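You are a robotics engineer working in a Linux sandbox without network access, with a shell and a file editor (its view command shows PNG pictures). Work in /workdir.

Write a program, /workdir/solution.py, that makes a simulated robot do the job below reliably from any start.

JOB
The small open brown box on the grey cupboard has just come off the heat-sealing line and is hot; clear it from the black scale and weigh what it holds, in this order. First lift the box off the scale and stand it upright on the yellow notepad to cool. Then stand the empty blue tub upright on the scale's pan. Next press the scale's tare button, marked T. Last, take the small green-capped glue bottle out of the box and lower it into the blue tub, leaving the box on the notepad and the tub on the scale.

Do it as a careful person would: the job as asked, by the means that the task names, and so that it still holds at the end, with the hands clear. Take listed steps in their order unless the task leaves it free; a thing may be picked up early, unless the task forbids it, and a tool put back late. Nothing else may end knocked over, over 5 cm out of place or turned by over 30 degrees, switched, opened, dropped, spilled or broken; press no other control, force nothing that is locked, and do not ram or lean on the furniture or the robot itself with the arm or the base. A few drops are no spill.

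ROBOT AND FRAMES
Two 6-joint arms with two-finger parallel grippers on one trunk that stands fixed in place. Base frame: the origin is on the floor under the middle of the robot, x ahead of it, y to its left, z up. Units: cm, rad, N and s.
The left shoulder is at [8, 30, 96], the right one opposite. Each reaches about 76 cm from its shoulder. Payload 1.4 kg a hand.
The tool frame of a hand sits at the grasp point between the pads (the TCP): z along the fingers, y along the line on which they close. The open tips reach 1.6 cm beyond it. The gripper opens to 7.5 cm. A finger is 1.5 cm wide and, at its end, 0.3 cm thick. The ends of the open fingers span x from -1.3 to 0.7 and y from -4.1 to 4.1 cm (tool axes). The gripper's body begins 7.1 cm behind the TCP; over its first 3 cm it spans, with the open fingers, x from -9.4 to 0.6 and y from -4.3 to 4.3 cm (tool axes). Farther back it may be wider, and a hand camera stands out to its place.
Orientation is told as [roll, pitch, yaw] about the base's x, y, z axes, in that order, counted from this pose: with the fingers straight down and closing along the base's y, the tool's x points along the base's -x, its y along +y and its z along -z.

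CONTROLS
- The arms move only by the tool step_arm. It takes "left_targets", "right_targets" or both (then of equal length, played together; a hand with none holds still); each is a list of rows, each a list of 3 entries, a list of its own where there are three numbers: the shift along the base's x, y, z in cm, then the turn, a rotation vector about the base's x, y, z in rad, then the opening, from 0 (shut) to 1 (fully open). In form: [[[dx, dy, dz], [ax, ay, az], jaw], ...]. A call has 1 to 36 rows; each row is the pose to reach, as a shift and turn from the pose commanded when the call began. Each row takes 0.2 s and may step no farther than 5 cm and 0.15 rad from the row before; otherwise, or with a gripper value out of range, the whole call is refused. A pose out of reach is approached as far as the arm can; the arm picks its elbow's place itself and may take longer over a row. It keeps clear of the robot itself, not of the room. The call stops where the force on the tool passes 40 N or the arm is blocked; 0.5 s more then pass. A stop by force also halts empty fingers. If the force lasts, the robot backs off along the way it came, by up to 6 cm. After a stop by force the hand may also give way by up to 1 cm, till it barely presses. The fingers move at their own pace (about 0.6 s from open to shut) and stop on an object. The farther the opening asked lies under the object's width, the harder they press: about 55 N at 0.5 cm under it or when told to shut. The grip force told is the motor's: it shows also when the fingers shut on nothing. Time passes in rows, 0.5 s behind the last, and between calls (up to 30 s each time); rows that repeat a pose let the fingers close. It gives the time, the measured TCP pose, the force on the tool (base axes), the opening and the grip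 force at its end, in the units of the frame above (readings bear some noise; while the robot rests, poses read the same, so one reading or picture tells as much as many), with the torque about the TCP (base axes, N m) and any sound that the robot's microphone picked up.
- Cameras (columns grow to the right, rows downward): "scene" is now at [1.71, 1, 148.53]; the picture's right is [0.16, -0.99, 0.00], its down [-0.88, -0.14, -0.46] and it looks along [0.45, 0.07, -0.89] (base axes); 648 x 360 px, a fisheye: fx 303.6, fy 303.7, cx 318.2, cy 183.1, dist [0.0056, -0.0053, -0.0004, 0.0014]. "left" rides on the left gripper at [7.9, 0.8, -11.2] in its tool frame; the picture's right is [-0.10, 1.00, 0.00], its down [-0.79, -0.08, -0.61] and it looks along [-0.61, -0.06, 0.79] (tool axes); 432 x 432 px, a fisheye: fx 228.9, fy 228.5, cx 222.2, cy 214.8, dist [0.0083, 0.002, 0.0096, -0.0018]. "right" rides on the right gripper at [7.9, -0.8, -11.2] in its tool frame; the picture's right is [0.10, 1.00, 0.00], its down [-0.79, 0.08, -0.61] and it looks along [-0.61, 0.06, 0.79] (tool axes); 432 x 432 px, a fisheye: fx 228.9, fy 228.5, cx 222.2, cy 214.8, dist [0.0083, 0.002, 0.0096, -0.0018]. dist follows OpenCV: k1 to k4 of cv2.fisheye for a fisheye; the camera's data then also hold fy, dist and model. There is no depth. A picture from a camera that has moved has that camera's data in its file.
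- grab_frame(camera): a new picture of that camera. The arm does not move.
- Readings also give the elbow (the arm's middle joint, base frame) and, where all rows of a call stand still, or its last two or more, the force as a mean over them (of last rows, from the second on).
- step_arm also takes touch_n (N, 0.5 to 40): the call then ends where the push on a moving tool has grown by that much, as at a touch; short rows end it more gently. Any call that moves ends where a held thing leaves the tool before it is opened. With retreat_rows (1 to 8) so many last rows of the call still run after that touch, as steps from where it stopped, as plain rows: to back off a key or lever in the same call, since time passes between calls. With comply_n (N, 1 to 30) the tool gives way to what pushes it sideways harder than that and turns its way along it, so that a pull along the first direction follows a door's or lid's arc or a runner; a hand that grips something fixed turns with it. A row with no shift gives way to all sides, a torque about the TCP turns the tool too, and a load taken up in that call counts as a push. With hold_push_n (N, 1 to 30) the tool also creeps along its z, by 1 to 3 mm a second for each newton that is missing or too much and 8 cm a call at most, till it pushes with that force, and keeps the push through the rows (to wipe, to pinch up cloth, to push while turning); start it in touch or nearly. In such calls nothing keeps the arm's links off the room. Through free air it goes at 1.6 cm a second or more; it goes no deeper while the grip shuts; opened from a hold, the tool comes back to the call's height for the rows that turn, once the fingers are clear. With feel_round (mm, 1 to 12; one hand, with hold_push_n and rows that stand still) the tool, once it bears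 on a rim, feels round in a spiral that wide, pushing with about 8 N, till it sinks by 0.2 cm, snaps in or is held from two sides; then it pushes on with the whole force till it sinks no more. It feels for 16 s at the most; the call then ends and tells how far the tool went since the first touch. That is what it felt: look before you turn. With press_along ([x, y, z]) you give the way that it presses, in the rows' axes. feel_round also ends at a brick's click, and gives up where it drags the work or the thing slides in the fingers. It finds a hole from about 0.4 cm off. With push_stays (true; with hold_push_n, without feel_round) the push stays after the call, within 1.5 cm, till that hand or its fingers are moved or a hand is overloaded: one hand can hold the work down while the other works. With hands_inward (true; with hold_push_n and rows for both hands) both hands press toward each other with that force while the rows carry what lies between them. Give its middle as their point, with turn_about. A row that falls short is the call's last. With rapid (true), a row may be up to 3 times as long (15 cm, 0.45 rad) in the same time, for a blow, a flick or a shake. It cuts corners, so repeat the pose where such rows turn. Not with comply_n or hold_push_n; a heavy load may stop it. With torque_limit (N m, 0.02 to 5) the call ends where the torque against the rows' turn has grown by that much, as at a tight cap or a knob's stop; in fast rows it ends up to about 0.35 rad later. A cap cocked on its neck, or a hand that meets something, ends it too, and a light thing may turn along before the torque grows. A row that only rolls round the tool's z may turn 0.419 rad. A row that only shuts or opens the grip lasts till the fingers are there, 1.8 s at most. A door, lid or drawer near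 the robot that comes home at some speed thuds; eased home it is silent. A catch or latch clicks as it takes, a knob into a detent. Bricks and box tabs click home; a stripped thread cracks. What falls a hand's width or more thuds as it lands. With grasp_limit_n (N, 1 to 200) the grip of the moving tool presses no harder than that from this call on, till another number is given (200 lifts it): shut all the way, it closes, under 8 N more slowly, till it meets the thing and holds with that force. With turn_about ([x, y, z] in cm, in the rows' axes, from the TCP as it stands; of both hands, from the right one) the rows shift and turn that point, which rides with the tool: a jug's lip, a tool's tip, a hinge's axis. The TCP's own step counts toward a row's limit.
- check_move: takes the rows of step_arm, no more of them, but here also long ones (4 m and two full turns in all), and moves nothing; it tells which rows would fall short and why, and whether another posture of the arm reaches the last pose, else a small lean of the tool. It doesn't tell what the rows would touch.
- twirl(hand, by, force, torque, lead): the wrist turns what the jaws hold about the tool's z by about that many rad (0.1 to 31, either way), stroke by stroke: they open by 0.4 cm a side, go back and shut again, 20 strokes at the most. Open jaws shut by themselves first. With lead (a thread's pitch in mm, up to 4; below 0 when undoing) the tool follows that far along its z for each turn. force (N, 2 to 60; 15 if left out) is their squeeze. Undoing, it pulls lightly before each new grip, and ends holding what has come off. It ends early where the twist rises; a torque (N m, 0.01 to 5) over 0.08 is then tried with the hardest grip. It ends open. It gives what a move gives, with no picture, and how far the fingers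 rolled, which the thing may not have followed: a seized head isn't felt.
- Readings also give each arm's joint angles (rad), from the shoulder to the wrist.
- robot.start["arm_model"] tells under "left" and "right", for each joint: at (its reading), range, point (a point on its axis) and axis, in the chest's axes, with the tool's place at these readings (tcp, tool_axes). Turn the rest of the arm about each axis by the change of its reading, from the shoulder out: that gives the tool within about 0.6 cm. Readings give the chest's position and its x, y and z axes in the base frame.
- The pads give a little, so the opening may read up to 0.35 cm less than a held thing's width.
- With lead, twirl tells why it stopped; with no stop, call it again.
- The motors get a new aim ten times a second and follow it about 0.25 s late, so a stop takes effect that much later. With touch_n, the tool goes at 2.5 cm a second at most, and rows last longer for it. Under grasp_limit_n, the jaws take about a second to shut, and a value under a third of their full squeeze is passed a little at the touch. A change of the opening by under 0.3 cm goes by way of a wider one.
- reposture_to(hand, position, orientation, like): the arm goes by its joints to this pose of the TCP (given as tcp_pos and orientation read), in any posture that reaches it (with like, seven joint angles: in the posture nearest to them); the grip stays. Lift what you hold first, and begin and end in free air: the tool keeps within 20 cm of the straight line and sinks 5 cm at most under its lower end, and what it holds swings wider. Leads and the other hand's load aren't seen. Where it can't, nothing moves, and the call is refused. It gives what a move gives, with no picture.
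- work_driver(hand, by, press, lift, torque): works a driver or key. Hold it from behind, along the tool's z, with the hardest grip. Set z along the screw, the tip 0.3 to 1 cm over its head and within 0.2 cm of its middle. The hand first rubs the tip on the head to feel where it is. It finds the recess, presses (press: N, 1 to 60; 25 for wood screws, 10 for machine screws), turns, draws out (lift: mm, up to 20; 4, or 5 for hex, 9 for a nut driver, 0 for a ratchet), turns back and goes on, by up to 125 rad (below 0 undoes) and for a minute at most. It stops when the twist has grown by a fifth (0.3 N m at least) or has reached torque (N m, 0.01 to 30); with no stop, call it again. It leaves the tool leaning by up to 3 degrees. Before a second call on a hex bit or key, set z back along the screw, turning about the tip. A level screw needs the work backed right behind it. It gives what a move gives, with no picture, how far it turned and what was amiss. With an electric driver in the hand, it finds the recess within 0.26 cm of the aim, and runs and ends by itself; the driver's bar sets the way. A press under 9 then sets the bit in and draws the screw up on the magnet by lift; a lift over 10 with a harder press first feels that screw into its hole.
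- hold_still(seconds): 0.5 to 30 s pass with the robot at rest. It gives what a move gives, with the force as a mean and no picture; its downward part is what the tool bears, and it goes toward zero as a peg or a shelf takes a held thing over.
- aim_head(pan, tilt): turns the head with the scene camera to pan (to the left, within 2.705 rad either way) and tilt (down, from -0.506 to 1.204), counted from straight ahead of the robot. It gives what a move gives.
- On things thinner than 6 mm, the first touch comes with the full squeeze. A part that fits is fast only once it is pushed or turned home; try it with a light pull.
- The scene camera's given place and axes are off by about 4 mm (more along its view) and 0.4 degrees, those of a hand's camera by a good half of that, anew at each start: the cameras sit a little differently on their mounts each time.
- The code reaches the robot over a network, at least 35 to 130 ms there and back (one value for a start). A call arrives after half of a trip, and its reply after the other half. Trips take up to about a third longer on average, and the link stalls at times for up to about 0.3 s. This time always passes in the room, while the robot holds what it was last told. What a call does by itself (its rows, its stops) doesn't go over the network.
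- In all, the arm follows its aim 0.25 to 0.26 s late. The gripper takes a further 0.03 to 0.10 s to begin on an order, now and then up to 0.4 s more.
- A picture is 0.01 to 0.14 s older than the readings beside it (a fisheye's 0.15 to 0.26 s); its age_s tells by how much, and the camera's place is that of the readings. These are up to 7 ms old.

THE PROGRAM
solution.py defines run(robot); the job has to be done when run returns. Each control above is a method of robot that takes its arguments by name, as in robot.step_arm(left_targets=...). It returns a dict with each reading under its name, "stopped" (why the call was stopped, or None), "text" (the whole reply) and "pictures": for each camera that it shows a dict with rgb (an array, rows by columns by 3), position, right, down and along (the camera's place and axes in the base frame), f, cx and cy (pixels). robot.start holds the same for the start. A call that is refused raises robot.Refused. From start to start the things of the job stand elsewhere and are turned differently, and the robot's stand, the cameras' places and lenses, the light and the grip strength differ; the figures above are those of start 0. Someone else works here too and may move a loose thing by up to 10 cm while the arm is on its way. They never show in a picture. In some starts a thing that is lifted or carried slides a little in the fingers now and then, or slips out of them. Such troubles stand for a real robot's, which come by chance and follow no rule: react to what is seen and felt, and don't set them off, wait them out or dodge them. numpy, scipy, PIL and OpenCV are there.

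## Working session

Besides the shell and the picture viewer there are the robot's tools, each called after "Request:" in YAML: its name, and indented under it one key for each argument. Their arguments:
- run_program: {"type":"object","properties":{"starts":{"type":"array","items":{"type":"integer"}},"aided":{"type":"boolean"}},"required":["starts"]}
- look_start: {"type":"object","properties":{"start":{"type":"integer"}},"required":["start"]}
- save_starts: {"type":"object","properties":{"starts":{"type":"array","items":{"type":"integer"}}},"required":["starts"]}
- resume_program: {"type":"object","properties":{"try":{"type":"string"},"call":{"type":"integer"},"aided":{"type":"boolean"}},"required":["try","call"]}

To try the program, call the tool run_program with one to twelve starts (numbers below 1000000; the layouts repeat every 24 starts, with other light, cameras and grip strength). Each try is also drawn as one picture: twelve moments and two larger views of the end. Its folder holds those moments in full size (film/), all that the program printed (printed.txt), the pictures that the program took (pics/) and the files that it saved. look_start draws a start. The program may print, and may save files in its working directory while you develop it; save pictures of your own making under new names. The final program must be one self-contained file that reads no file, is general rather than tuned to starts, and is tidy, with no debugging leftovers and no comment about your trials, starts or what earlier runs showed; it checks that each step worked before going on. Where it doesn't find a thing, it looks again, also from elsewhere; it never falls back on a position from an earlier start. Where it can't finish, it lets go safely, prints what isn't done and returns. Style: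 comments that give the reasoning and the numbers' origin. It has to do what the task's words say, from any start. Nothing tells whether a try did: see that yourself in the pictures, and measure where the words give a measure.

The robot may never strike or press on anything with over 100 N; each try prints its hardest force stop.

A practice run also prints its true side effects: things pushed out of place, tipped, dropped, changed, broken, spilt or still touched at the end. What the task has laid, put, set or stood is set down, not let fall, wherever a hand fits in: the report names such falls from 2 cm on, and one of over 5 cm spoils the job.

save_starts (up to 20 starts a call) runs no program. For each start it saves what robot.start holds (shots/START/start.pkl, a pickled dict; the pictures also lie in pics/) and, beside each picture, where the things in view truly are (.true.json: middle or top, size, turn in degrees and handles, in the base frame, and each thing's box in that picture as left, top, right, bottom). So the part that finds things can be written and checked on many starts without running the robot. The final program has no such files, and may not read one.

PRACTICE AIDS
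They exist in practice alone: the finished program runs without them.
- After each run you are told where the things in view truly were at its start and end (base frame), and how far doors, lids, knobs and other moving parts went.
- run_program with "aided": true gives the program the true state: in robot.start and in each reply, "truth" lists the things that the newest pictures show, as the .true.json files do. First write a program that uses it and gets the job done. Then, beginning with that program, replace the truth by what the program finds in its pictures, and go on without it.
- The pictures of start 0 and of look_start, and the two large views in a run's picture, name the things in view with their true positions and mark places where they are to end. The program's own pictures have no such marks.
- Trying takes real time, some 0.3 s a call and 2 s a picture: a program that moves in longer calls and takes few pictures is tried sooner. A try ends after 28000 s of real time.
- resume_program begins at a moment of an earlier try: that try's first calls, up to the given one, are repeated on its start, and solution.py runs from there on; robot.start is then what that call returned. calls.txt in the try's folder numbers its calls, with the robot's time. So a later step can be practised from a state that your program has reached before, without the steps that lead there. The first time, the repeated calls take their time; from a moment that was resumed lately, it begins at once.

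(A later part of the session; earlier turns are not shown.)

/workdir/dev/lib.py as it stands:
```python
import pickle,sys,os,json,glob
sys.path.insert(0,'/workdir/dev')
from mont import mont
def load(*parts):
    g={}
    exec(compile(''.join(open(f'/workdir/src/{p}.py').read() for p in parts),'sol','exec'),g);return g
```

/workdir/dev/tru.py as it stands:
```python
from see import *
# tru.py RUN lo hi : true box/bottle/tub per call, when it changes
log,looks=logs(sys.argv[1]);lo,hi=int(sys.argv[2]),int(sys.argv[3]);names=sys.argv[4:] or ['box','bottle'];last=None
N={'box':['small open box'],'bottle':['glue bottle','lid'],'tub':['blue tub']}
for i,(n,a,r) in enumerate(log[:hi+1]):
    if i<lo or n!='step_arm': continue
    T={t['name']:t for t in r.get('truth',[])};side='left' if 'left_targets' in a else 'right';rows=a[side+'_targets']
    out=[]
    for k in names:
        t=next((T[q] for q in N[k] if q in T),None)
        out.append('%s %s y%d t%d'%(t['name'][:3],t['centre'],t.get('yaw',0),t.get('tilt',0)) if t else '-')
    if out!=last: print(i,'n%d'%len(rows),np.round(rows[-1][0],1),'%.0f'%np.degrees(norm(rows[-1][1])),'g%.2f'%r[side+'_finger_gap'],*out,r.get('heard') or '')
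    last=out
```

```bash
cd /workdir; cat src/f_eyes.py; cat src/z_dev.py
```

```text
# ------------------------------------------------------------------ finding the things

THINGS = ("scale", "pad", "box", "tub", "bottle")
HAND_UNKNOWN = [1.5] * 3 + [0.08] * 3       # the motors' readings are off by up to 2 cm and 5 degrees
HAND_KNOWN = [0.4] * 3 + [0.02] * 3         # and that error changes by so much with the posture
IN_HAND = [0.2] * 3 + [0.02, 0.035, 0.02]  # a pinched thing swings most easily about the line of the jaws


def levels_under(world, points):
    """Height of the cupboard, notepad or scale under each point."""
    z = np.full(points.shape[:-1], TABLE)
    for name, size in (("pad", PAD_SIZE), ("scale", SCALE_SIZE)):
        if name in world:
            z[outside(put(inv(world[name]), points), size[:2]) < 0] = TABLE + size[2]
    return z


def at_rest(world, name, at):
    """A body for a thing that nobody holds: gravity settles its height and lean where it stands flat."""
    if name in ("pad", "scale"):
        return Body(standing(*at[:2, 3], TABLE, yaw_of(at)), [1, 1, 0, 0, 0, 0.1])
    holder = holder_of(world, at) if name == "bottle" else None
    levels = levels_under(world, put(at, FEET[name]))
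    if holder:
        levels = np.array([world[holder][2, 3] + CONTAINERS[holder].floor])
    if np.ptp(levels) > 0 or lean_of(at) > rad(8):
        return Body(at, [1, 1, 0.5, 0.1, 0.1, 0.1])
    if name == "bottle":
        # A round thing has no yaw; its frame is laid along its container, away from the robot.
        yaw = (yaw_of(world[holder]) + np.pi / 2) % np.pi - np.pi / 2 if holder else 0.0
        return Body(standing(*at[:2, 3], levels[0], yaw), [0.5, 0.5, 0.05, 0, 0, 0])
    return Body(standing(*at[:2, 3], levels[0], yaw_of(at)), [1, 1, 0.05, 0.003, 0.003, 0.1])


def probes_of(name):
    """Points just inside a thing's outline, which must all show its colour."""
    if name in ("pad", "scale"):
        length, width, height = PAD_SIZE if name == "pad" else SCALE_SIZE
        return block(np.linspace(-1, 1, 7) * (length / 2 - 1), np.linspace(-1, 1, 5) * (width / 2 - 1), [height])
    if name == "bottle":
        return np.vstack([disc(CAP_WIDTH - 1, BOTTLE_HEIGHT - down)[::3] for down in (0.1, 0.8)])
    c = CONTAINERS[name]
    return np.vstack([block(np.linspace(-1, 1, 5) * (size[0] / 2 - 0.8), [0.6 - size[1] / 2, size[1] / 2 - 0.6], [z])
                      for size, z in ((c.foot, 0.8), (c.foot, c.height / 2), (c.rim, c.height - 0.5))])


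def likely_places(views, world, name, arm_screens):
    """The places all over the cupboard's top that suit a thing's colour best."""
    step = 1.0 if name == "bottle" else 2.0
    spots = block(np.arange(44, 94, step), np.arange(-48, 66, step), [0])
    yaws = np.zeros(1) if name == "bottle" else rad(np.arange(-90, 90, 15))
    z = levels_under({} if name in ("pad", "scale") else world, spots)
    places = standing(spots[:, :1], spots[:, 1:2], z[:, None], yaws).reshape(-1, 4, 4)
    points, scores = put(places, probes_of(name)), 0
    for view in views:
        # What lies behind an arm or a container speaks neither for nor against a place.
        evidence = np.maximum(view.masks["box"], view.masks["tub"]) * (name != "bottle") - 1
        evidence[view.masks[PARTS[name][0]] > 0] = 1
        for solid, body, _ in arm_screens:
            corners = view.pixels(put(body.world(), solid.corners))
            if view.body.parent is None or body.parent is view.body.parent:
                cv2.fillConvexPoly(evidence, cv2.convexHull(corners.astype(np.int32)), 0)
        pixels = view.pixels(points)
        scores = scores + (view.sample(evidence, pixels) * view.shows(pixels)).mean(1)
    found = []
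    while len(found) < 5 and scores.max() > 0.1:
        best = places[np.argmax(scores)]
        found.append(best)
        scores[(norm(places[:, :2, 3] - best[:2, 3], axis=1) < 2.1)
               & (np.abs(np.sin(yaw_of(places) - yaw_of(best))) < 0.3)] = 0
    return found


class Scene:
    """The pictures of one moment, and the poses of hands and things that explain them."""

    def __init__(self, arms, world, pictures, grey, held):
        self.hands = {arm.name: Body(arm.at(), arm.doubt * (arm.name in pictures)) for arm in arms}
        self.arm_screens = [screen for arm in arms for screen in arm.screens(self.hands[arm.name])]
        self.views = []
        for camera, p in pictures.items():
            at = camera_pose(p)
            arm = next((arm for arm in arms if arm.name == camera), None)
            self.views.append(View(p, Body(arm.mount @ inv(arm.read) @ at, parent=self.hands[camera]) if arm else Body(at)))
            self.views[-1].split_colours(grey.get(camera, grey.get("scene")))
            grey[camera] = self.views[-1].grey
        self.bodies = {name: at_rest(world, name, at) for name, at in world.items()}
        for body in self.bodies.values():
            body.spread *= 0.4 if len(pictures) > 1 else 1      # glimpses past an arm count for less
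        self.carried = []
        if held:
            self.carried = [held.name]
            self.bodies[held.name] = Body(np.eye(4), IN_HAND, self.hands[held.arm.name], inv(held.grip))
            if holder_of(world, world["bottle"]) == held.name:
                self.carried.append("bottle")
                inside = inv(world[held.name]) @ world["bottle"]
                self.bodies["bottle"] = Body(inside, [0.5, 0.5, 0, 0, 0, 0], self.bodies[held.name])

    def world(self):
        return {name: body.world() for name, body in self.bodies.items()}

    def screens(self):
        """Containers hide with their walls only, so that the cap shows through the opening."""
        return self.arm_screens + [(solid, body, 0) for name, body in self.bodies.items() for solid in SCREENS[name]]

    def adjust(self, names, reaches, hands=True):
        """Fits these things; tells for each in how many points it should show, and the share that does."""
        if not names:
            return {}
        wanted = [(name, k, part) for name in names for k in range(len(self.views)) for part in PARTS[name]]
        sights = [(self.views[k], part, self.bodies[name]) for name, k, part in wanted]
        free = [self.bodies[name] for name in names] + list(self.hands.values()) * hands
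        for body in free:
            body.at = body.prior
        counts = {name: np.zeros((len(self.views), 2)) for name in names}
        for (name, k, _), (count, share) in zip(wanted, fit(sights, free, self.screens(), reaches)):
            counts[name][k] += count, count * share
        return {name: np.c_[c[:, 0], c[:, 1] / np.maximum(c[:, 0], 1)] for name, c in counts.items()}

    def search(self, name, views):
        """Looks for a thing all over the top and keeps the place where most of its outline shows."""
        world, kept, best = self.world(), self.bodies.get(name), 0
        for place in likely_places(views, world, name, self.arm_screens):
            self.bodies[name] = at_rest(world, name, place)
            self.adjust([name], (9, 6, 4, 3), hands=False)
            self.bodies[name] = at_rest(world, name, self.bodies[name].at)
            score = self.adjust([name], (4, 3), hands=False)[name]
            if seen(score) and surplus(score, 0.72) > best:
                kept, best = self.bodies[name], surplus(score, 0.72)
        self.bodies.pop(name, None)
        if kept:
            self.bodies[name] = kept
        return best > 0

    def explain(self, reaches):
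        """Fits everything and searches what is not where it was. Returns the things seen and missed."""
        for name in THINGS:
            if name not in self.bodies:
                self.search(name, self.views[:1])
        scores = self.adjust(list(self.bodies), reaches)
        if self.carried and surplus(scores[self.carried[0]], 0.7) < 0:
            self.find_slid(self.carried[0], scores[self.carried[0]])
            scores = self.adjust(list(self.bodies), reaches)
        missed = [name for name in THINGS if name in scores and name not in self.carried and amiss(scores[name])]
        if missed:
            self.adjust([name for name in scores if name not in missed], reaches)
            for name in list(missed):
                before = self.bodies[name].at = self.bodies[name].prior
                if self.search(name, self.views):
                    missed.remove(name)
                    self.take_along(name, before)
            scores.update(self.adjust([name for name in scores if name not in missed], reaches))
        self.scores = scores
        return {name for name in scores if seen(scores[name]) and name not in missed}, set(missed)

    def find_slid(self, name, score):
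        """A held thing that doesn't fit may have sunk in the fingers or swung about the pinch.

        Only a much better fit counts, since a sliver of outline suits almost any pose.
        """
        body = self.bodies[name]
        best, most = np.eye(4), max(surplus(score, 0.6), 0) + 15
        for swing, sunk in itertools.product((0, 0.15, -0.15, 0.3, -0.3, 0.5, -0.5), (0, 0.7)):
            body.prior = pose(-sunk * body.tail[:3, 2], turn([0, swing, 0]))
            self.adjust([name], (25, 20, 16, 12, 9, 6, 4, 3), hands=False)
            body.prior = body.at
            score = self.adjust([name], (4, 3), hands=False)[name]
            if surplus(score, 0.6) > most:
                best, most = body.at, surplus(score, 0.6)
        body.prior = best

    def take_along(self, name, before):
        """A container that was moved has most likely taken its content along."""
        world, now = self.world(), self.bodies[name].at
        if "bottle" in world and "bottle" not in self.carried and holder_of({name: before}, world["bottle"]):
            self.bodies["bottle"] = at_rest(world, "bottle", now @ inv(before) @ world["bottle"])


def surplus(score, share):
    """How many more points of an outline lie on an edge than this share of those in view.

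    score holds, for each view, the outline's points in view and the share that lie on an edge.
    """
    return score[:, 0] @ (score[:, 1] - share)


def seen(score):
    plain = (score[:, 0] >= 16) & (score[:, 1] > 0.85)
    return plain.any() or (score[:, 0].sum() >= 8 and surplus(score, 0.6) > 0)


def amiss(score):
    return score[:, 0].sum() >= 12 and surplus(score, 0.4) < 0 and not seen(score)


def camera_pose(picture):
    return pose(picture["position"], np.array([picture["right"], picture["down"], picture["along"]]).T)


def mount_of(arm, picture):
    """A hand's camera sits about 2 mm off its given place; the fingertips in its picture tell how."""
    view = View(picture, Body(inv(arm.read) @ camera_pose(picture), [0.25] * 3 + [0.004] * 3))
    light, view.masks, sights = cv2.GaussianBlur(view.rgb.mean(2), (0, 0), 0.7), {}, []
    for name, side in TIPS.items():
        column, row = view.pixels(np.array([0, side * arm.gap / 2, 1.0])).astype(int)
        around = light[row - 15:row + 15, column - 15:column + 15]
        view.masks[name] = (light < np.percentile(around, [8, 70]).mean()).astype(np.float32)
        sights.append((view, name, Body(pose([0, side * arm.gap / 2, 0]))))
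    scores = fit(sights, [view.body], [], (9, 6, 4, 3, 3))
    return view.body.at @ inv(view.body.prior) if min(share for _, share in scores) > 0.7 else None


def lettering_width(view, scale):
    """How wide the text on the scale's display is, or None if the display is not in plain view."""
    y, x = np.meshgrid(np.arange(-4.3, 4.3, 0.05), np.arange(-2.2, 2.2, 0.05))
    pixels = view.pixels(put(scale, DISPLAY + np.stack([x, y, 0 * x], -1)))
    patch = view.sample(view.rgb[..., 1], pixels).astype(np.uint8)
    lit = cv2.threshold(patch, 0, 1, cv2.THRESH_OTSU)[1]
    blobs = cv2.findContours(lit, cv2.RETR_EXTERNAL, cv2.CHAIN_APPROX_SIMPLE)[0]
    panel = cv2.convexHull(max(blobs, key=cv2.contourArea)) if blobs else np.zeros((1, 1, 2), np.int32)
    if not 0.85 < cv2.contourArea(panel) * 0.05 ** 2 / np.prod(DISPLAY_SIZE) < 1.2:
        return None
    inner = cv2.erode(cv2.fillConvexPoly(0 * lit, panel, 1), np.ones((9, 9)))
    ink = y[0, (inner > lit).sum(0) > 3]
    return np.ptp(ink) if len(ink) else None


# ---- development only
import pickle, traceback, time, io, contextlib


class Recorder:
    def __init__(self, robot):
        self.robot, self.start, self.Refused, self.log = robot, robot.start, robot.Refused, [("start", {}, robot.start)]
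        self.truth, self.last, self.looks, self.bias = {}, robot.start, [], None

    def __getattr__(self, name):
        def call(**arguments):
            reply = getattr(self.robot, name)(**arguments)
            self.log.append((name, arguments, reply))
            if name == "grab_frame":
                self.truth.update({t["name"]: t for t in reply.get("truth", [])})
            else:
                self.last = reply
            if reply.get("stopped"):
                print("   call", len(self.log) - 1, "stopped:", reply["stopped"])
            for key in reply:
                if key == "heard" and reply[key]:
                    print("   call", len(self.log) - 1, key, reply[key])
            return reply
        return call


TRUE_NAMES = {"box": "small open box", "tub": "blue tub", "pad": "notepad", "scale": "kitchen scale", "bottle": "lid"}
MIDDLES = {"box": 6.1, "tub": 4.4, "pad": .4, "scale": .9, "bottle": 9.9}


def trace(self, scene, arm):
    r = self.robot
    out = "#%d %s" % (len(r.log) - 1, arm.name[0] if arm else "-")
    if arm:
        hand = scene.hands[arm.name]
        c = change_between(hand.prior, hand.at)
        out += " dh%.1f/%.1f" % (norm(c[:3]), np.degrees(norm(c[3:])))
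    for name in THINGS:
        if name in scene.scores:
            t = r.truth.get(TRUE_NAMES[name])
            e = t and put(self.world[name], np.array([[0, 0, MIDDLES[name]]]))[0] - t["centre"]
            if t and name == "scale" and r.bias is None:
                r.bias = e
            e = t and e - (0 if r.bias is None else r.bias)
            score = scene.scores[name]
            if name in self.missed or getattr(self, "meant", [0])[0] == name or (t and norm(e) > 0.7) or score[:, 0] @ (score[:, 1] - .7) < -2:
                out += " %s%s[%s]" % (name[:3], "!" if name in self.missed else "" if name in self.seen else "?",
                                      ",".join("%d:%d" % (n, 100 * s) for n, s in score))
                if t:
                    out += "(%.1f %.1f %.1f%s)" % (*e, " tilt%d" % t["tilt"] if t.get("tilt") else "")
    if arm:
        out += " lag%s" % change_between(arm.aimed, arm.read)[:3].round(1)
        if getattr(self, "meant", None):
            c = change_between(self.world[self.meant[0]] @ self.meant[1].grip, arm.at())
            out += " off%s/%.0f" % (np.array([c[:3] @ unit(arm.at()[:3, 2] * [1, 1, 0]), c[:3] @ arm.at()[:3, 1], c[2]]).round(2), np.degrees(norm(c[3:])))
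    if self.held:
        at = self.world[self.held.name]
        slid = scene.bodies[self.held.name].at
        out += " HELD z%.2f lean%.1f gap%.2f slid%.1f/%.0f" % (at[2, 3], np.degrees(lean_of(at)), self.held.arm.gap, norm(slid[:3, 3]), np.degrees(norm(turn_of(slid[:3, :3]))))
    r.truth = {}
    r.looks.append((len(r.log) - 1, scene.before))
    print(out)
    if hasattr(type(r.robot), "draw"):
        r.robot.draw(self, scene, len(r.log) - 1)


def say(self, m, name):
    p = self.world[name] @ m.grip
    self.meant = name, m
    print("PLAN %s %s > %s gap %.1f pitch %.0f yaw %.0f grip %s span %.1f/%.1f price %.1f" % (
        name, m.arm.name, m.goal[:3, 3].round(1), m.gap, np.degrees(np.arccos(-p[2, 2])), np.degrees(np.arctan2(p[1, 2], p[0, 2])),
        m.grip[:3, 3].round(1), m.arm.posture(p)[0], m.arm.posture(m.goal @ m.grip)[0], m.price))


job_look, job_plan, job_mount = Job.look, Job.plan, mount_of


def traced_look(self, arm=None):
    scene = job_look(self, arm)
    trace(self, scene, arm)
    return scene


def traced_plan(self, name, takers):
    move = job_plan(self, name, takers)
    if len(takers) == 1:
        say(self, move, name)
    return move


def mount_of(arm, picture):
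    out = job_mount(arm, picture)
    if out is None:
        print("NO MOUNT")
    return out


Job.look, Job.plan = traced_look, traced_plan
scene_init = Scene.__init__


def kept_init(self, arms, world, pictures, grey, held):
    self.before = ([dict(vars(a)) for a in arms], dict(world), list(pictures), dict(grey), held and (held.arm.name, *held[1:]))
    scene_init(self, arms, world, pictures, grey, held)


Scene.__init__ = kept_init
real_run = run


def run(robot):
    recorder = Recorder(robot)
    if hasattr(type(robot), "draw"):
        return real_run(recorder)
    text, began = io.StringIO(), time.time()
    with contextlib.redirect_stdout(text):
        try:
            real_run(recorder)
        except Exception:
            print("CRASH", traceback.format_exc())
    text.write("real %.0f s, own %.0f s\n" % (time.time() - began, time.process_time()))
    open("trace.txt", "w").write(text.getvalue())
    for name, arguments, reply in recorder.log:
        reply.pop("text", None) if not reply.get("stopped") else None
    pickle.dump((recorder.log, recorder.looks), open("log.pkl", "wb"))
```

```bash
cd /workdir; cat src/g_job.py
```

```text
# ------------------------------------------------------------------ the job

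Held = namedtuple("Held", "arm name grip gap origin")
FREE, CARRY, FINE = 1.0, 2.5, 8.0           # paces: 1 is about 15 cm a second on average
PINCHED = {"box": (0.08, 0.9), "tub": (0.08, 1.1), "bottle": (1.9, 3.4)}    # openings that mean a hold
ZERO_WIDTH = 3.3                            # the display's "0 g" is 2.7 cm wide, and each digit adds 1.15


class Setback(Exception):
    """A step did not go as planned. The job looks again and goes on from what it sees."""


def parked(arm):
    """Beside the head's view of the cupboard, and well before its front edge."""
    return pose([34, 44 * arm.side, 106], leaning(0.9, 0.0))


def lookout(arm, world, tool, gap):
    """A pose behind and above a grip, from which the hand's camera sees into things."""
    ahead = unit(tool[:3, 2] * [1, 1, 0])
    home = homeward(arm, tool)
    over = max(np.arccos(-tool[2, 2]) - rad(46), 0)
    for rise, back, dip in itertools.product((8, 6.5, 5), (8, 11), (over, over / 2, 0)):
        at = nudged(tool, np.r_[rise * UP + back * unit(home - 2 * ahead), dip * np.cross(UP, ahead)])
        if np.isfinite(arm.strain(at)) and clearance(world, put(at, hand_points(gap))) > 1.5:
            return at
    return shifted(tool, 5 * UP + 9 * home)


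def backed_off(world, tool, gap, room):
    """The tool drawn out of a grip, half upward and half along its fingers, till it is over all rims."""
    way = unit(UP - tool[:3, 2])
    filled = [(SHAPES[name], inv(world[name])) for name in ("box", "tub", "bottle")]
    for far in np.arange(0, 12, 0.25):
        points = put(shifted(tool, far * way), hand_points(gap))
        if min(solid.gap(put(frame, points)).min() for solid, frame in filled) > room:
            break
    return shifted(tool, far * way)


class Job:
    def __init__(self, robot):
        self.robot, self.arms = robot, [Arm("left"), Arm("right")]
        self.world, self.grey, self.seen, self.missed = {}, {}, set(), set()
        self.held, self.heard, self.tared, self.presses = None, "", False, 0
        for arm in self.arms:
            arm.note(robot.start)
            arm.aimed = arm.read

    # ---- moving

    def call(self, control, **arguments):
        reply = getattr(self.robot, control)(**arguments)
        self.heard = str(reply.get("heard"))
        for arm in self.arms:
            arm.note(reply)
        if self.held:
            self.follow()
        return reply

    def follow(self):
        """The held thing and its content go with the hand; once the fingers are shut, it has fallen."""
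        arm, name, grip = self.held[:3]
        at = arm.at() @ inv(grip)
        if arm.gap < PINCHED[name][0]:
            print(f"The {name} has slipped out of the fingers.")
            self.held, at = None, at_rest(self.world, name, standing(*at[:2, 3], TABLE + 2, yaw_of(at))).at
        change = at @ inv(self.world[name])
        for rider in riders(self.world, name):
            self.world[rider] = change @ self.world[rider]

    def steer(self, arm, change, pace):
        """Moves the arm's aim along a straight line, starting and ending softly."""
        # At their fastest the rows step 1.57 times their mean: 4.7 cm or 0.12 rad.
        count = int(pace * max(norm(change[:3]) / 3.0, norm(change[3:]) / 0.075)) + 2
        parts = -(-count // 36)
        shares = (1 - np.cos(np.linspace(0, np.pi, -(-count // parts) + 1)[1:])) / 2 / parts
        rows = [[list(change[:3] * s), list(change[3:] * s), arm.jaw / FULL_GAP] for s in shares]
        for _ in range(parts):
            lead, held = -arm.lag(), self.held
            stopped = self.call("step_arm", **{arm.name + "_targets": rows})["stopped"]
            arm.aimed = nudged(arm.read, lead) if stopped else nudged(arm.aimed, change / parts)
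            if stopped or self.held is not held:
                raise Setback(f"The {arm.name} arm's move was cut short ({stopped}).")

    def go(self, arm, path, pace):
        """Places are aimed at from where the tool reads, which takes out the friction's lag.

        Turns are not: chasing the sticky wrist would only throw the fingertips about.
        """
        for target in path:
            read = target @ inv(arm.error)
            self.steer(arm, np.r_[read[:3, 3] - arm.read[:3, 3], change_between(arm.aimed, read)[3:]], pace)
            self.check_free(arm)

    def check_free(self, arm):
        """The soft arm gives way long before it feels much: a touch shows as more lag than friction makes.

        Friction leaves the free tool up to 0.8 cm aside of its aim, 0.9 over, 2.4 under and 3.5 degrees off.
        """
        lag = arm.lag()
        if norm(lag[:2]) > 1.7 or not -3.8 < lag[2] < 2.0 or norm(lag[3:]) > rad(6):
            raise Setback(f"The {arm.name} hand is held up.")

    def settle(self, arm, target, aside, high):
        """Nudges the aim until the tool is within these distances of the target's place."""
        for _ in range(5):
            off = (target @ inv(arm.error))[:3, 3] - arm.read[:3, 3]
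            off[2] *= abs(off[2]) > high
            if norm(off) < aside:
                break
            self.steer(arm, np.r_[0.8 * off, 0, 0, 0], FINE)
            self.check_free(arm)

    def creep(self, arm, target):
        """Goes in short steps, each aimed anew, so that friction can't take the tool off its line."""
        self.go(arm, dense([arm.at(), target], 1.3)[1:], FINE / 2)

    def ease(self, arm):
        """Takes back what the aim lies sideways or downward beyond the tool, so that it stops pressing."""
        lag = arm.lag()
        self.steer(arm, np.r_[lag[:2], max(lag[2], 0), lag[3:] * (norm(lag[3:]) > rad(4))], FREE)

    def travel(self, arm, target, pace=FREE):
        way = free_way(arm, self.world, arm.at(), target, arm.jaw)
        if way is None:
            raise Setback(f"There is no free way for the {arm.name} hand.")
        self.go(arm, way.poses, pace)

    def set_jaws(self, arm, gap, step=FULL_GAP):
        """Steps of under 0.3 cm would make the jaws open wider first."""
        count = max(int(abs(gap - arm.jaw) / step), 1)
        gaps = list(np.linspace(arm.jaw, gap, count + 1)[1:]) + [gap]
        arm.jaw = gap
        self.call("step_arm", **{arm.name + "_targets": [[[0, 0, 0], [0, 0, 0], g / FULL_GAP] for g in gaps]})

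    def park(self, arm):
        """Draws an empty hand out from among the things and takes it out of the head's view."""
        target = parked(arm)
        if norm((arm.at() - target)[:3, 3]) > 4:
            way = None
            if self.world:
                self.creep(arm, backed_off(self.world, arm.at(), arm.jaw, 1.5))
                way = free_way(arm, self.world, arm.at(), target, arm.jaw)
            self.go(arm, way.poses if way else [shifted(arm.at(), 4 * UP + 8 * homeward(arm, arm.at())), target], FREE)

    # ---- looking

    def look(self, arm=None):
        """Takes the head's picture and a hand's, and corrects what is known of hand and things."""
        held = self.held
        self.call("hold_still", seconds=0.5)            # pictures are up to 0.26 s old
        if self.held is not held:
            raise Setback("The hand is empty.")
        pictures = {}
        for camera in ("scene", arm.name) if arm else ("scene",):
            pictures[camera] = self.robot.grab_frame(camera=camera)["pictures"][camera]
        scene = Scene(self.arms, self.world, pictures, self.grey, self.held)
        first = arm and arm.doubt[0] > HAND_KNOWN[0]
        self.seen, self.missed = scene.explain((30, 25, 20, 16) * bool(first) + (12, 9, 6, 4, 3, 3))
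        self.world = scene.world()
        if arm and (self.held or any(scene.scores[name][1].prod() > 25 for name in self.seen)):
            arm.error, arm.doubt = inv(arm.read) @ scene.hands[arm.name].at, np.array(HAND_KNOWN)
        if self.held:
            self.held = self.held._replace(grip=inv(self.world[self.held.name]) @ arm.at())
        return scene

    def watch(self, arm, *needed):
        """A look on the way: nothing may have been moved, and what is needed must not be gone."""
        before = dict(self.world)
        scene = self.look(arm)
        for name in [name for name in THINGS if name not in scene.carried]:
            change = change_between(before[name], self.world[name])
            moved = max(norm(change[:3]), 10 * abs(np.sin(change[5])) * (name != "bottle")) > (1.5 if name in needed else 3)
            if moved or (name in needed and name in self.missed):
                raise Setback(f"The {name} is not where it was.")
        return scene

    def survey(self):
        """Finds all things with the arms out of the way."""
        for arm in self.arms:
            self.park(arm)
        self.look()
        if len(self.seen) < len(THINGS):
            raise Setback("Not seen: " + ", ".join(set(THINGS) - self.seen))

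    def learn_hand(self, arm):
        """Shows the scale to a hand's camera from a safe distance, to learn where the hand truly is."""
        mount = mount_of(arm, self.robot.grab_frame(camera=arm.name)["pictures"][arm.name])
        arm.mount = arm.mount if mount is None else mount
        scale = self.world["scale"][:3, 3]
        place = np.array([scale[0] - 19, scale[1] + np.clip(30 * arm.side - scale[1], -16, 16), 107])
        self.travel(arm, pose(place, leaning(rad(42), np.arctan2(*(scale - place)[1::-1]) * 0.7)))
        self.look(arm)

    # ---- moving a thing

    def plan(self, name, takers):
        move = plan_move(self.arms, self.world, name, takers)
        if move is None:
            raise Setback(f"No grip of the {name} is in reach.")
        if abs(move.gap - move.arm.jaw) > 0.1:
            self.set_jaws(move.arm, move.gap)
        return move

    def take(self, name):
        """Closes in on a thing, looking after each stage, and grips it. Returns its goal."""
        move = self.plan(name, self.arms)
        arm = move.arm
        self.travel(arm, lookout(arm, self.world, self.world[name] @ move.grip, move.gap))
        self.watch(arm, name)
        move = self.plan(name, [arm])

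        def aim(room=None):
            tool = self.world[name] @ move.grip
            return backed_off(self.world, tool, move.gap, room) if room else tool

        aside = 0.15 if name == "bottle" else 0.25
        self.travel(arm, aim(2.2), CARRY)
        self.watch(arm, name)
        self.creep(arm, aim(0.7))
        self.settle(arm, aim(0.7), 0.25, 0.5)
        self.watch(arm, name)
        self.settle(arm, aim(0.7), aside, 0.6)
        self.creep(arm, aim())
        self.settle(arm, aim(), aside, 0.3)
        self.watch(arm, name)
        self.settle(arm, aim(), aside + 0.05, 0.45)
        self.set_jaws(arm, 0.0, 0.45)
        if not PINCHED[name][0] < arm.gap < PINCHED[name][1]:
            self.set_jaws(arm, move.gap, 0.45)
            raise Setback(f"The fingers did not close on the {name}.")
        self.held = Held(arm, name, inv(self.world[name]) @ arm.at(), move.gap, self.world[name])
        return move.goal

    def lift(self):
        """Takes the held thing up and out of what it stands in, unless it is free already."""
        arm, name, grip = self.held[:3]
        start = self.world[name]
        source = holder_at(self.world, name, start)
        feet = put(start, FEET[name])
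        lacking = 1 - (feet[:, 2] - levels_under(self.world, feet)).min() / 2
        shares = np.linspace(0, 1, 5)[1:] if source else [min(lacking, 1)]
        if shares[-1] > 0.2:
            path = [way_out(arm, start, grip, source, share) for share in shares]
            self.go(arm, path, FINE)
            if (path[-1] - arm.at())[2, 3] > 0.4:
                self.go(arm, path[-1:], FINE)

    def deliver(self, goal=None):
        """Carries the held thing to the goal, else to the best place in reach, and sets it down."""
        arm, name = self.held[:2]
        self.lift()
        self.watch(arm)
        way = goal is not None and carrying_way(arm, self.world, name, arm.at(), self.held.grip, goal)
        if not way:
            move = plan_move(self.arms, self.world, name, [arm], self.held.grip)
            goal = move.goal if move else self.held.origin
            way = carrying_way(arm, self.world, name, arm.at(), self.held.grip, goal)
        if not way:
            raise Setback(f"There is no free way for the {name}.")
        support = support_of(self.world, name, goal)
        local = inv(self.world.get(support, np.eye(4))) @ goal

        def place():
            return self.world.get(support, np.eye(4)) @ local

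        def aim(share):
            return way_out(arm, place(), self.held.grip, holder_at(self.world, name, place()), share)

        self.go(arm, way.poses[:-1] + [shifted(way.poses[-1], 0.5 * UP)], CARRY)
        self.watch(arm, support)
        self.settle(arm, aim(1), 0.3, 1.2)
        self.go(arm, [aim(share) for share in ((0.8, 0.55, 0.3, 0.12) if support in CONTAINERS else (0.65,))], FINE)
        self.watch(arm)
        self.set_down(place())

    def set_down(self, goal):
        """Lowers the held thing upright onto its place until it sinks no more, and lets go."""
        arm, name, grip, gap = self.held[:4]
        self.settle(arm, shifted(goal, 1.2 * UP) @ grip, 0.2, 1.2)
        stalled = 0
        for _ in range(16):
            off, was = (goal @ grip - arm.at())[:3, 3], arm.read[2, 3]
            turning = change_between(arm.aimed, goal @ grip @ inv(arm.error))[3:]
            self.steer(arm, np.r_[0.6 * off[:2] * (off[2] < -0.5), -0.4, turning], FINE)
            stalled = stalled + 1 if off[2] > -0.6 and was - arm.read[2, 3] < 0.12 else 0
            print("   lower %.2f lag %.2f" % (self.world[name][2, 3] - goal[2, 3], arm.lag()[2]))
            if stalled == 2 or arm.lag()[2] > 1.7:
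                break
        self.steer(arm, np.r_[0, 0, 0.7, 0, 0, 0], FINE)
        self.held = None
        self.set_jaws(arm, max(gap, 4.0) if name == "bottle" else gap, 0.45)

    # ---- the tare

    def tare(self):
        """Presses the T key with the shut fingertips; the display must then show a single digit."""
        arm, grip = plan_press(self.arms, self.world)

        def aim(height, back=0):
            return shifted(self.world["scale"] @ grip, [-back, 0, height])

        self.set_jaws(arm, 0.0)
        self.travel(arm, aim(7, 3))
        self.watch(arm, "scale")
        self.go(arm, [aim(3)], CARRY)
        self.watch(arm, "scale")
        self.creep(arm, aim(0.8))
        self.watch(arm, "scale")
        self.settle(arm, aim(0.8), 0.15, 0.5)
        # The arm yields about 0.5 cm per newton; each further press is a little firmer.
        self.presses += 1
        for _ in range(12):
            off = (aim(0) - arm.at())[:3, 3]
            self.steer(arm, np.r_[0.6 * off[:2], -0.7, 0, 0, 0], FINE / 2)
            print("   press", -off.round(2), arm.lag()[:3].round(1))
            if "click" in self.heard or arm.lag()[2] > min(2 + self.presses, 5):
                break
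        self.ease(arm)
        self.go(arm, [aim(3), aim(7, 3)], CARRY)
        width = lettering_width(self.look(arm).views[1], self.world["scale"])
        print("   width", width)
        if width is None or width > ZERO_WIDTH:
            raise Setback("The display does not show 0 g.")
        self.tared = True

    # ---- the whole

    def next_step(self):
        world = self.world
        if margin_on("pad", world["pad"], "box", world["box"]) < 0.2:
            return "box"
        if margin_on("scale", world["scale"], "tub", world["tub"]) < -0.3:
            return "tub"
        if not self.tared:
            return "tare"
        if holder_of(world, world["bottle"]) != "tub":
            return "bottle"
        return None

    def advance(self):
        """Does what is due as things now stand. Tells whether the job is done."""
        if self.held:
            self.deliver()
        self.survey()
        for arm in self.arms:
            if arm.doubt[0] > HAND_KNOWN[0]:
                self.learn_hand(arm)
                self.park(arm)
        step = self.next_step()
        if step == "tare":
            self.tare()
        elif step:
            self.deliver(self.take(step))
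        return step is None

    def work(self):
        self.call("aim_head", pan=0.1, tilt=0.75)
        setbacks = 0
        for _ in range(20):
            try:
                if self.advance():
                    print("DONE")
                    return
            except Setback as reason:
                print("Setback:", reason)
                setbacks += 1
                if setbacks > 4:
                    return
                for arm in self.arms:
                    self.ease(arm)


def run(robot):
    Job(robot).work()
```

```bash
cd /workdir/dev; export OMP_NUM_THREADS=1; cat see.py multi.py; python3 tru.py 106 40 104; echo; python3 tru.py 107 40 104
```

```text
"""see.py RUN call... : redoes the looks that ended at these calls and draws them"""
from lib import *
import cv2
globals().update(load('a_geom','b_things','c_vision','d_arm','e_plan','f_eyes','g_job'))
np.set_printoptions(precision=2,suppress=True,linewidth=200)
def rundir(r): return r if os.path.isdir(r) else sorted(glob.glob(f'/workdir/runs/*_start{r}'))[-1]
_c={}
def logs(run):
    run=rundir(run)
    if run not in _c: _c.clear();_c[run]=pickle.load(open(run+'/log.pkl','rb'))
    return _c[run]
def scene_of(run,call):
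    log,looks=logs(run)
    av,world,cams,grey,held=dict(looks)[call]
    arms=[Arm('left'),Arm('right')]
    for a,v in zip(arms,av): vars(a).update(v)
    pics={c:log[call-len(cams)+1+i][2]['pictures'][c] for i,c in enumerate(cams)}
    held=held and Held(arms[held[0]=='right'],*(list(held[1:])+[0,0])[:4])
    truth={t['name']:t for i in range(len(cams)) for t in log[call-i][2].get('truth',[])}
    return Scene(arms,world,pics,dict(grey),held),arms,cams,truth
def draw(sc,v,s=1.5,crop=None):
    im=cv2.resize((255*(v.rgb[:,:,::-1]/255)**.7).astype(np.uint8),None,fx=s,fy=s,interpolation=cv2.INTER_CUBIC)
    for n,b in sc.bodies.items():
        for shape in shapes_of(n):
            pts,px,w=outline_in(v,shape,b,sc.screens(),.25)
            if len(px)<4: continue
            o,f=find_edges(v,shape,px,w,3)
            for p,ok in zip(px,f&(abs(o)<1.5)): cv2.circle(im,tuple(np.round(((p+.5)*s-.5)*4).astype(int)),3,(0,255,0) if ok else (0,0,255),-1,cv2.LINE_AA,2)
    if v.width==432: return im[:int(300*s)][::-1,::-1].copy()
    return im
try: shapes_of
except NameError: shapes_of=lambda n:PARTS[n]
def redo(run,call):
    sc,arms,cams,truth=scene_of(run,call)
    first=len(cams)>1 and arms[cams[1]=='right'].doubt[0]>HAND_KNOWN[0]
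    seen_,missed=sc.explain((30,25,20,16)*bool(first)+(12,9,6,4,3,3))
    return sc,seen_,missed,truth
if __name__=='__main__':
    ims=[]
    for c in sys.argv[2:]:
        which=c[-1] if c[-1] in 'sh' else 'sh';call=int(c.rstrip('sh'))
        sc,seen_,missed,truth=redo(sys.argv[1],call)
        print(call,' '.join('%s%s[%s]'%(n[:3],'!' if n in missed else '' if n in seen_ else '?',','.join('%d:%d'%(a,100*b) for a,b in s)) for n,s in sc.scores.items()))
        for v in sc.views:
            if v.width==432 and 'h' in which: i=draw(sc,v,1.2)
            elif v.width!=432 and 's' in which: i=draw(sc,v,2.0)[190:550,400:918].copy()
            else: continue
            cv2.putText(i,str(call),(3,14),0,.5,(0,255,255),1);ims.append(i)
    mont(ims,min(3,len(ims)),1,'/workdir/dev/z.png')
from see import *
ims=[]
for a in sys.argv[1:]:
    run,c=a.split(':');which=c[-1] if c[-1] in 'sh' else 'h';call=int(c.rstrip('sh'))
    sc,seen_,missed,truth=redo(run,call)
    print(a,' '.join('%s%s[%s]'%(n[:3],'!' if n in missed else '' if n in seen_ else '?',','.join('%d:%d'%(a,100*b) for a,b in s)) for n,s in sc.scores.items()))
    i=draw(sc,sc.views[1],1.0) if which=='h' else draw(sc,sc.views[0],1.6)[150:450,310:742].copy()
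    cv2.putText(i,a,(3,14),0,.5,(0,255,255),1);ims.append(i)
mont(ims,min(3,len(ims)),1,'/workdir/dev/z.png')
40 n2 [-0.2  0.1 -0. ] 0 g2.95 sma [64.8, 12.7, 89.9] y0 t0 glu [64.8, 12.7, 89.4] y0 t0 
44 n7 [0 0 0] 0 g0.21 sma [64.8, 12.7, 89.9] y-1 t0 glu [64.8, 12.7, 89.4] y-1 t0 
45 n7 [0. 0. 2.] 0 g0.18 sma [64.4, 12.9, 90.1] y-1 t2 glu [64.4, 12.9, 89.6] y-1 t2 
46 n6 [ 0.2 -0.1  1.6] 0 g0.18 sma [64.4, 12.9, 91.3] y-1 t3 glu [64.4, 12.9, 90.8] y-1 t3 
50 n4 [0. 0. 3.] 2 g0.24 sma [64.3, 12.9, 94.1] y-1 t5 lid [64.9, 13.2, 98.3] y-17 t15 
51 n17 [  1.3 -18.5  -2. ] 5 g0.21 sma [65.8, -5.5, 93.7] y-5 t1 lid [70.6, -3.8, 96.3] y-27 t39 
52 n4 [-0.2 -0.3 -2.7] 0 g0.21 sma [65.6, -5.9, 91.5] y-5 t1 lid [70.4, -4.3, 94.1] y-27 t38 
56 n2 [ 0.   0.3 -0. ] 0 g0.21 sma [65.5, -5.9, 91.2] y-5 t2 lid [70.3, -4.2, 93.7] y-27 t39 
57 n5 [ 0.   0.2 -1.2] 1 g0.21 sma [65.3, -5.8, 89.3] y-5 t2 lid [70.1, -4.1, 91.9] y-27 t38 
61 n2 [0.1 0.1 0. ] 0 g0.21 sma [65.4, -5.6, 89.3] y-5 t2 glu [68.2, -5.9, 88.3] y-27 t38 
62 n3 [ 0.   0.  -0.4] 1 g0.21 sma [65.4, -5.6, 89.2] y-5 t2 glu [68.1, -5.9, 88.2] y-27 t39 
63 n3 [ 0.   0.  -0.4] 0 g0.21 sma [65.4, -5.6, 89.2] y-6 t2 glu [68.2, -6.0, 88.2] y-27 t39 
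64 n3 [-0.   0.  -0.4] 0 g0.21 sma [65.5, -5.6, 89.1] y-6 t2 glu [68.3, -6.0, 88.1] y-28 t39 
65 n3 [-0.   0.  -0.4] 0 g0.21 sma [65.7, -5.7, 89.0] y-6 t1 glu [68.5, -6.1, 88.1] y-28 t39 
66 n3 [-0.   0.  -0.4] 0 g0.21 sma [65.9, -5.8, 88.9] y-5 t0 glu [68.6, -6.2, 88.0] y-28 t38 
67 n3 [-0.   0.  -0.4] 0 g0.21 sma [65.9, -5.9, 88.9] y-5 t0 glu [68.7, -6.2, 88.0] y-28 t38 
68 n3 [-0.   0.  -0.4] 0 g0.21 sma [66.0, -5.9, 88.9] y-6 t0 glu [68.8, -6.2, 88.0] y-28 t38 
69 n3 [0.  0.  0.7] 0 g0.21 sma [66.0, -5.9, 88.9] y-5 t0 glu [68.8, -6.2, 88.0] y-28 t38 
70 n7 [0 0 0] 0 g2.90 sma [66.0, -5.9, 88.9] y-6 t0 glu [68.8, -6.3, 88.0] y-28 t38 
71 n3 [-0.6  0.   0.9] 1 g2.90 sma [66.0, -5.9, 88.9] y-6 t0 glu [68.7, -6.3, 88.0] y-28 t38 
102 n7 [0 0 0] 0 g0.21 sma [66.0, -6.1, 88.9] y-7 t0 glu [68.7, -6.5, 88.0] y-31 t38 
103 n7 [0. 0. 2.] 0 g0.21 sma [65.7, -6.3, 89.1] y-7 t2 glu [68.4, -6.7, 88.1] y-32 t40 
104 n6 [0.2 0.1 1.7] 0 g0.21 sma [66.1, -6.1, 91.0] y-7 t1 glu [68.8, -6.5, 90.0] y-32 t40 

40 n3 [ 0.7  0.  -0.6] 0 g2.96 sma [64.8, 14.7, 89.9] y0 t0 glu [64.8, 14.7, 89.4] y0 t0 
44 n7 [0 0 0] 0 g0.21 sma [64.8, 14.9, 89.9] y-1 t0 glu [64.8, 14.8, 89.4] y-1 t0 
45 n7 [0. 0. 2.] 0 g0.21 sma [64.6, 14.9, 90.1] y-1 t2 glu [64.6, 14.9, 89.6] y-1 t2 
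46 n6 [ 0.1 -0.   1.7] 0 g0.21 sma [64.4, 15.0, 91.1] y-1 t3 glu [64.4, 15.0, 90.6] y-1 t3 
50 n4 [0. 0. 3.] 2 g0.21 sma [64.3, 15.1, 94.3] y-1 t5 lid [64.6, 14.9, 98.3] y-1 t5 
51 n18 [  3.9 -19.1  -2.1] 6 g0.21 sma [68.6, -4.1, 96.2] y-7 t1 lid [69.9, -2.1, 99.7] y-14 t27 
52 n3 [-0.1 -0.4 -2.2] 0 g0.21 sma [67.5, -3.9, 90.3] y-7 t3 lid [69.5, -2.1, 93.8] y6 t26 
56 n4 [ 0.3  0.1 -0.8] 1 g0.21 sma [68.1, -4.3, 90.7] y-7 t1 glu [70.7, -4.7, 90.1] y68 t29 
60 n2 [-0.   0.2 -0. ] 0 g0.21 sma [68.0, -4.3, 90.4] y-7 t1 glu [70.7, -4.7, 89.8] y68 t29 
61 n3 [-0.   0.1 -0.4] 0 g0.21 sma [68.0, -4.3, 90.1] y-7 t2 glu [70.6, -4.6, 89.4] y68 t29 
62 n3 [ 0.   0.1 -0.4] 0 g0.21 sma [67.9, -4.2, 89.6] y-7 t2 glu [70.6, -4.6, 88.9] y68 t29 
63 n3 [ 0.   0.  -0.4] 0 g0.21 sma [68.0, -4.3, 89.5] y-7 t1 glu [70.7, -4.7, 88.8] y68 t29 
64 n3 [ 0.   0.  -0.4] 0 g0.21 sma [68.0, -4.3, 89.3] y-7 t1 glu [70.7, -4.7, 88.7] y68 t29 
65 n3 [-0.   0.  -0.4] 0 g0.21 sma [68.0, -4.3, 89.1] y-7 t1 glu [70.7, -4.6, 88.4] y68 t29 
66 n3 [-0.   0.  -0.4] 0 g0.21 sma [68.1, -4.3, 89.0] y-7 t1 glu [70.8, -4.7, 88.4] y68 t29 
67 n3 [-0.   0.  -0.4] 0 g0.21 sma [68.2, -4.4, 88.9] y-7 t0 glu [70.9, -4.7, 88.3] y67 t29 
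68 n3 [0.  0.  0.7] 0 g0.21 sma [68.3, -4.4, 88.9] y-7 t0 glu [70.9, -4.7, 88.3] y67 t29 
69 n7 [0 0 0] 0 g2.92 sma [68.2, -4.4, 88.9] y-7 t0 glu [70.9, -4.7, 88.3] y67 t29 
98 n7 [0 0 0] 0 g0.20 sma [68.3, -4.5, 88.9] y-8 t0 glu [71.0, -5.0, 88.3] y67 t29 
99 n7 [0. 0. 2.] 0 g0.20 sma [67.9, -4.7, 89.1] y-8 t2 glu [70.8, -5.2, 88.5] y77 t30 
100 n6 [0.2 0.1 1.7] 0 g0.20 sma [68.2, -4.6, 90.8] y-8 t2 glu [71.1, -5.1, 90.1] y77 t30 
104 n3 [0.  0.  1.5] 2 g0.20 sma [68.2, -4.7, 93.0] y-8 t3 glu [71.1, -5.1, 92.3] y78 t31 
```

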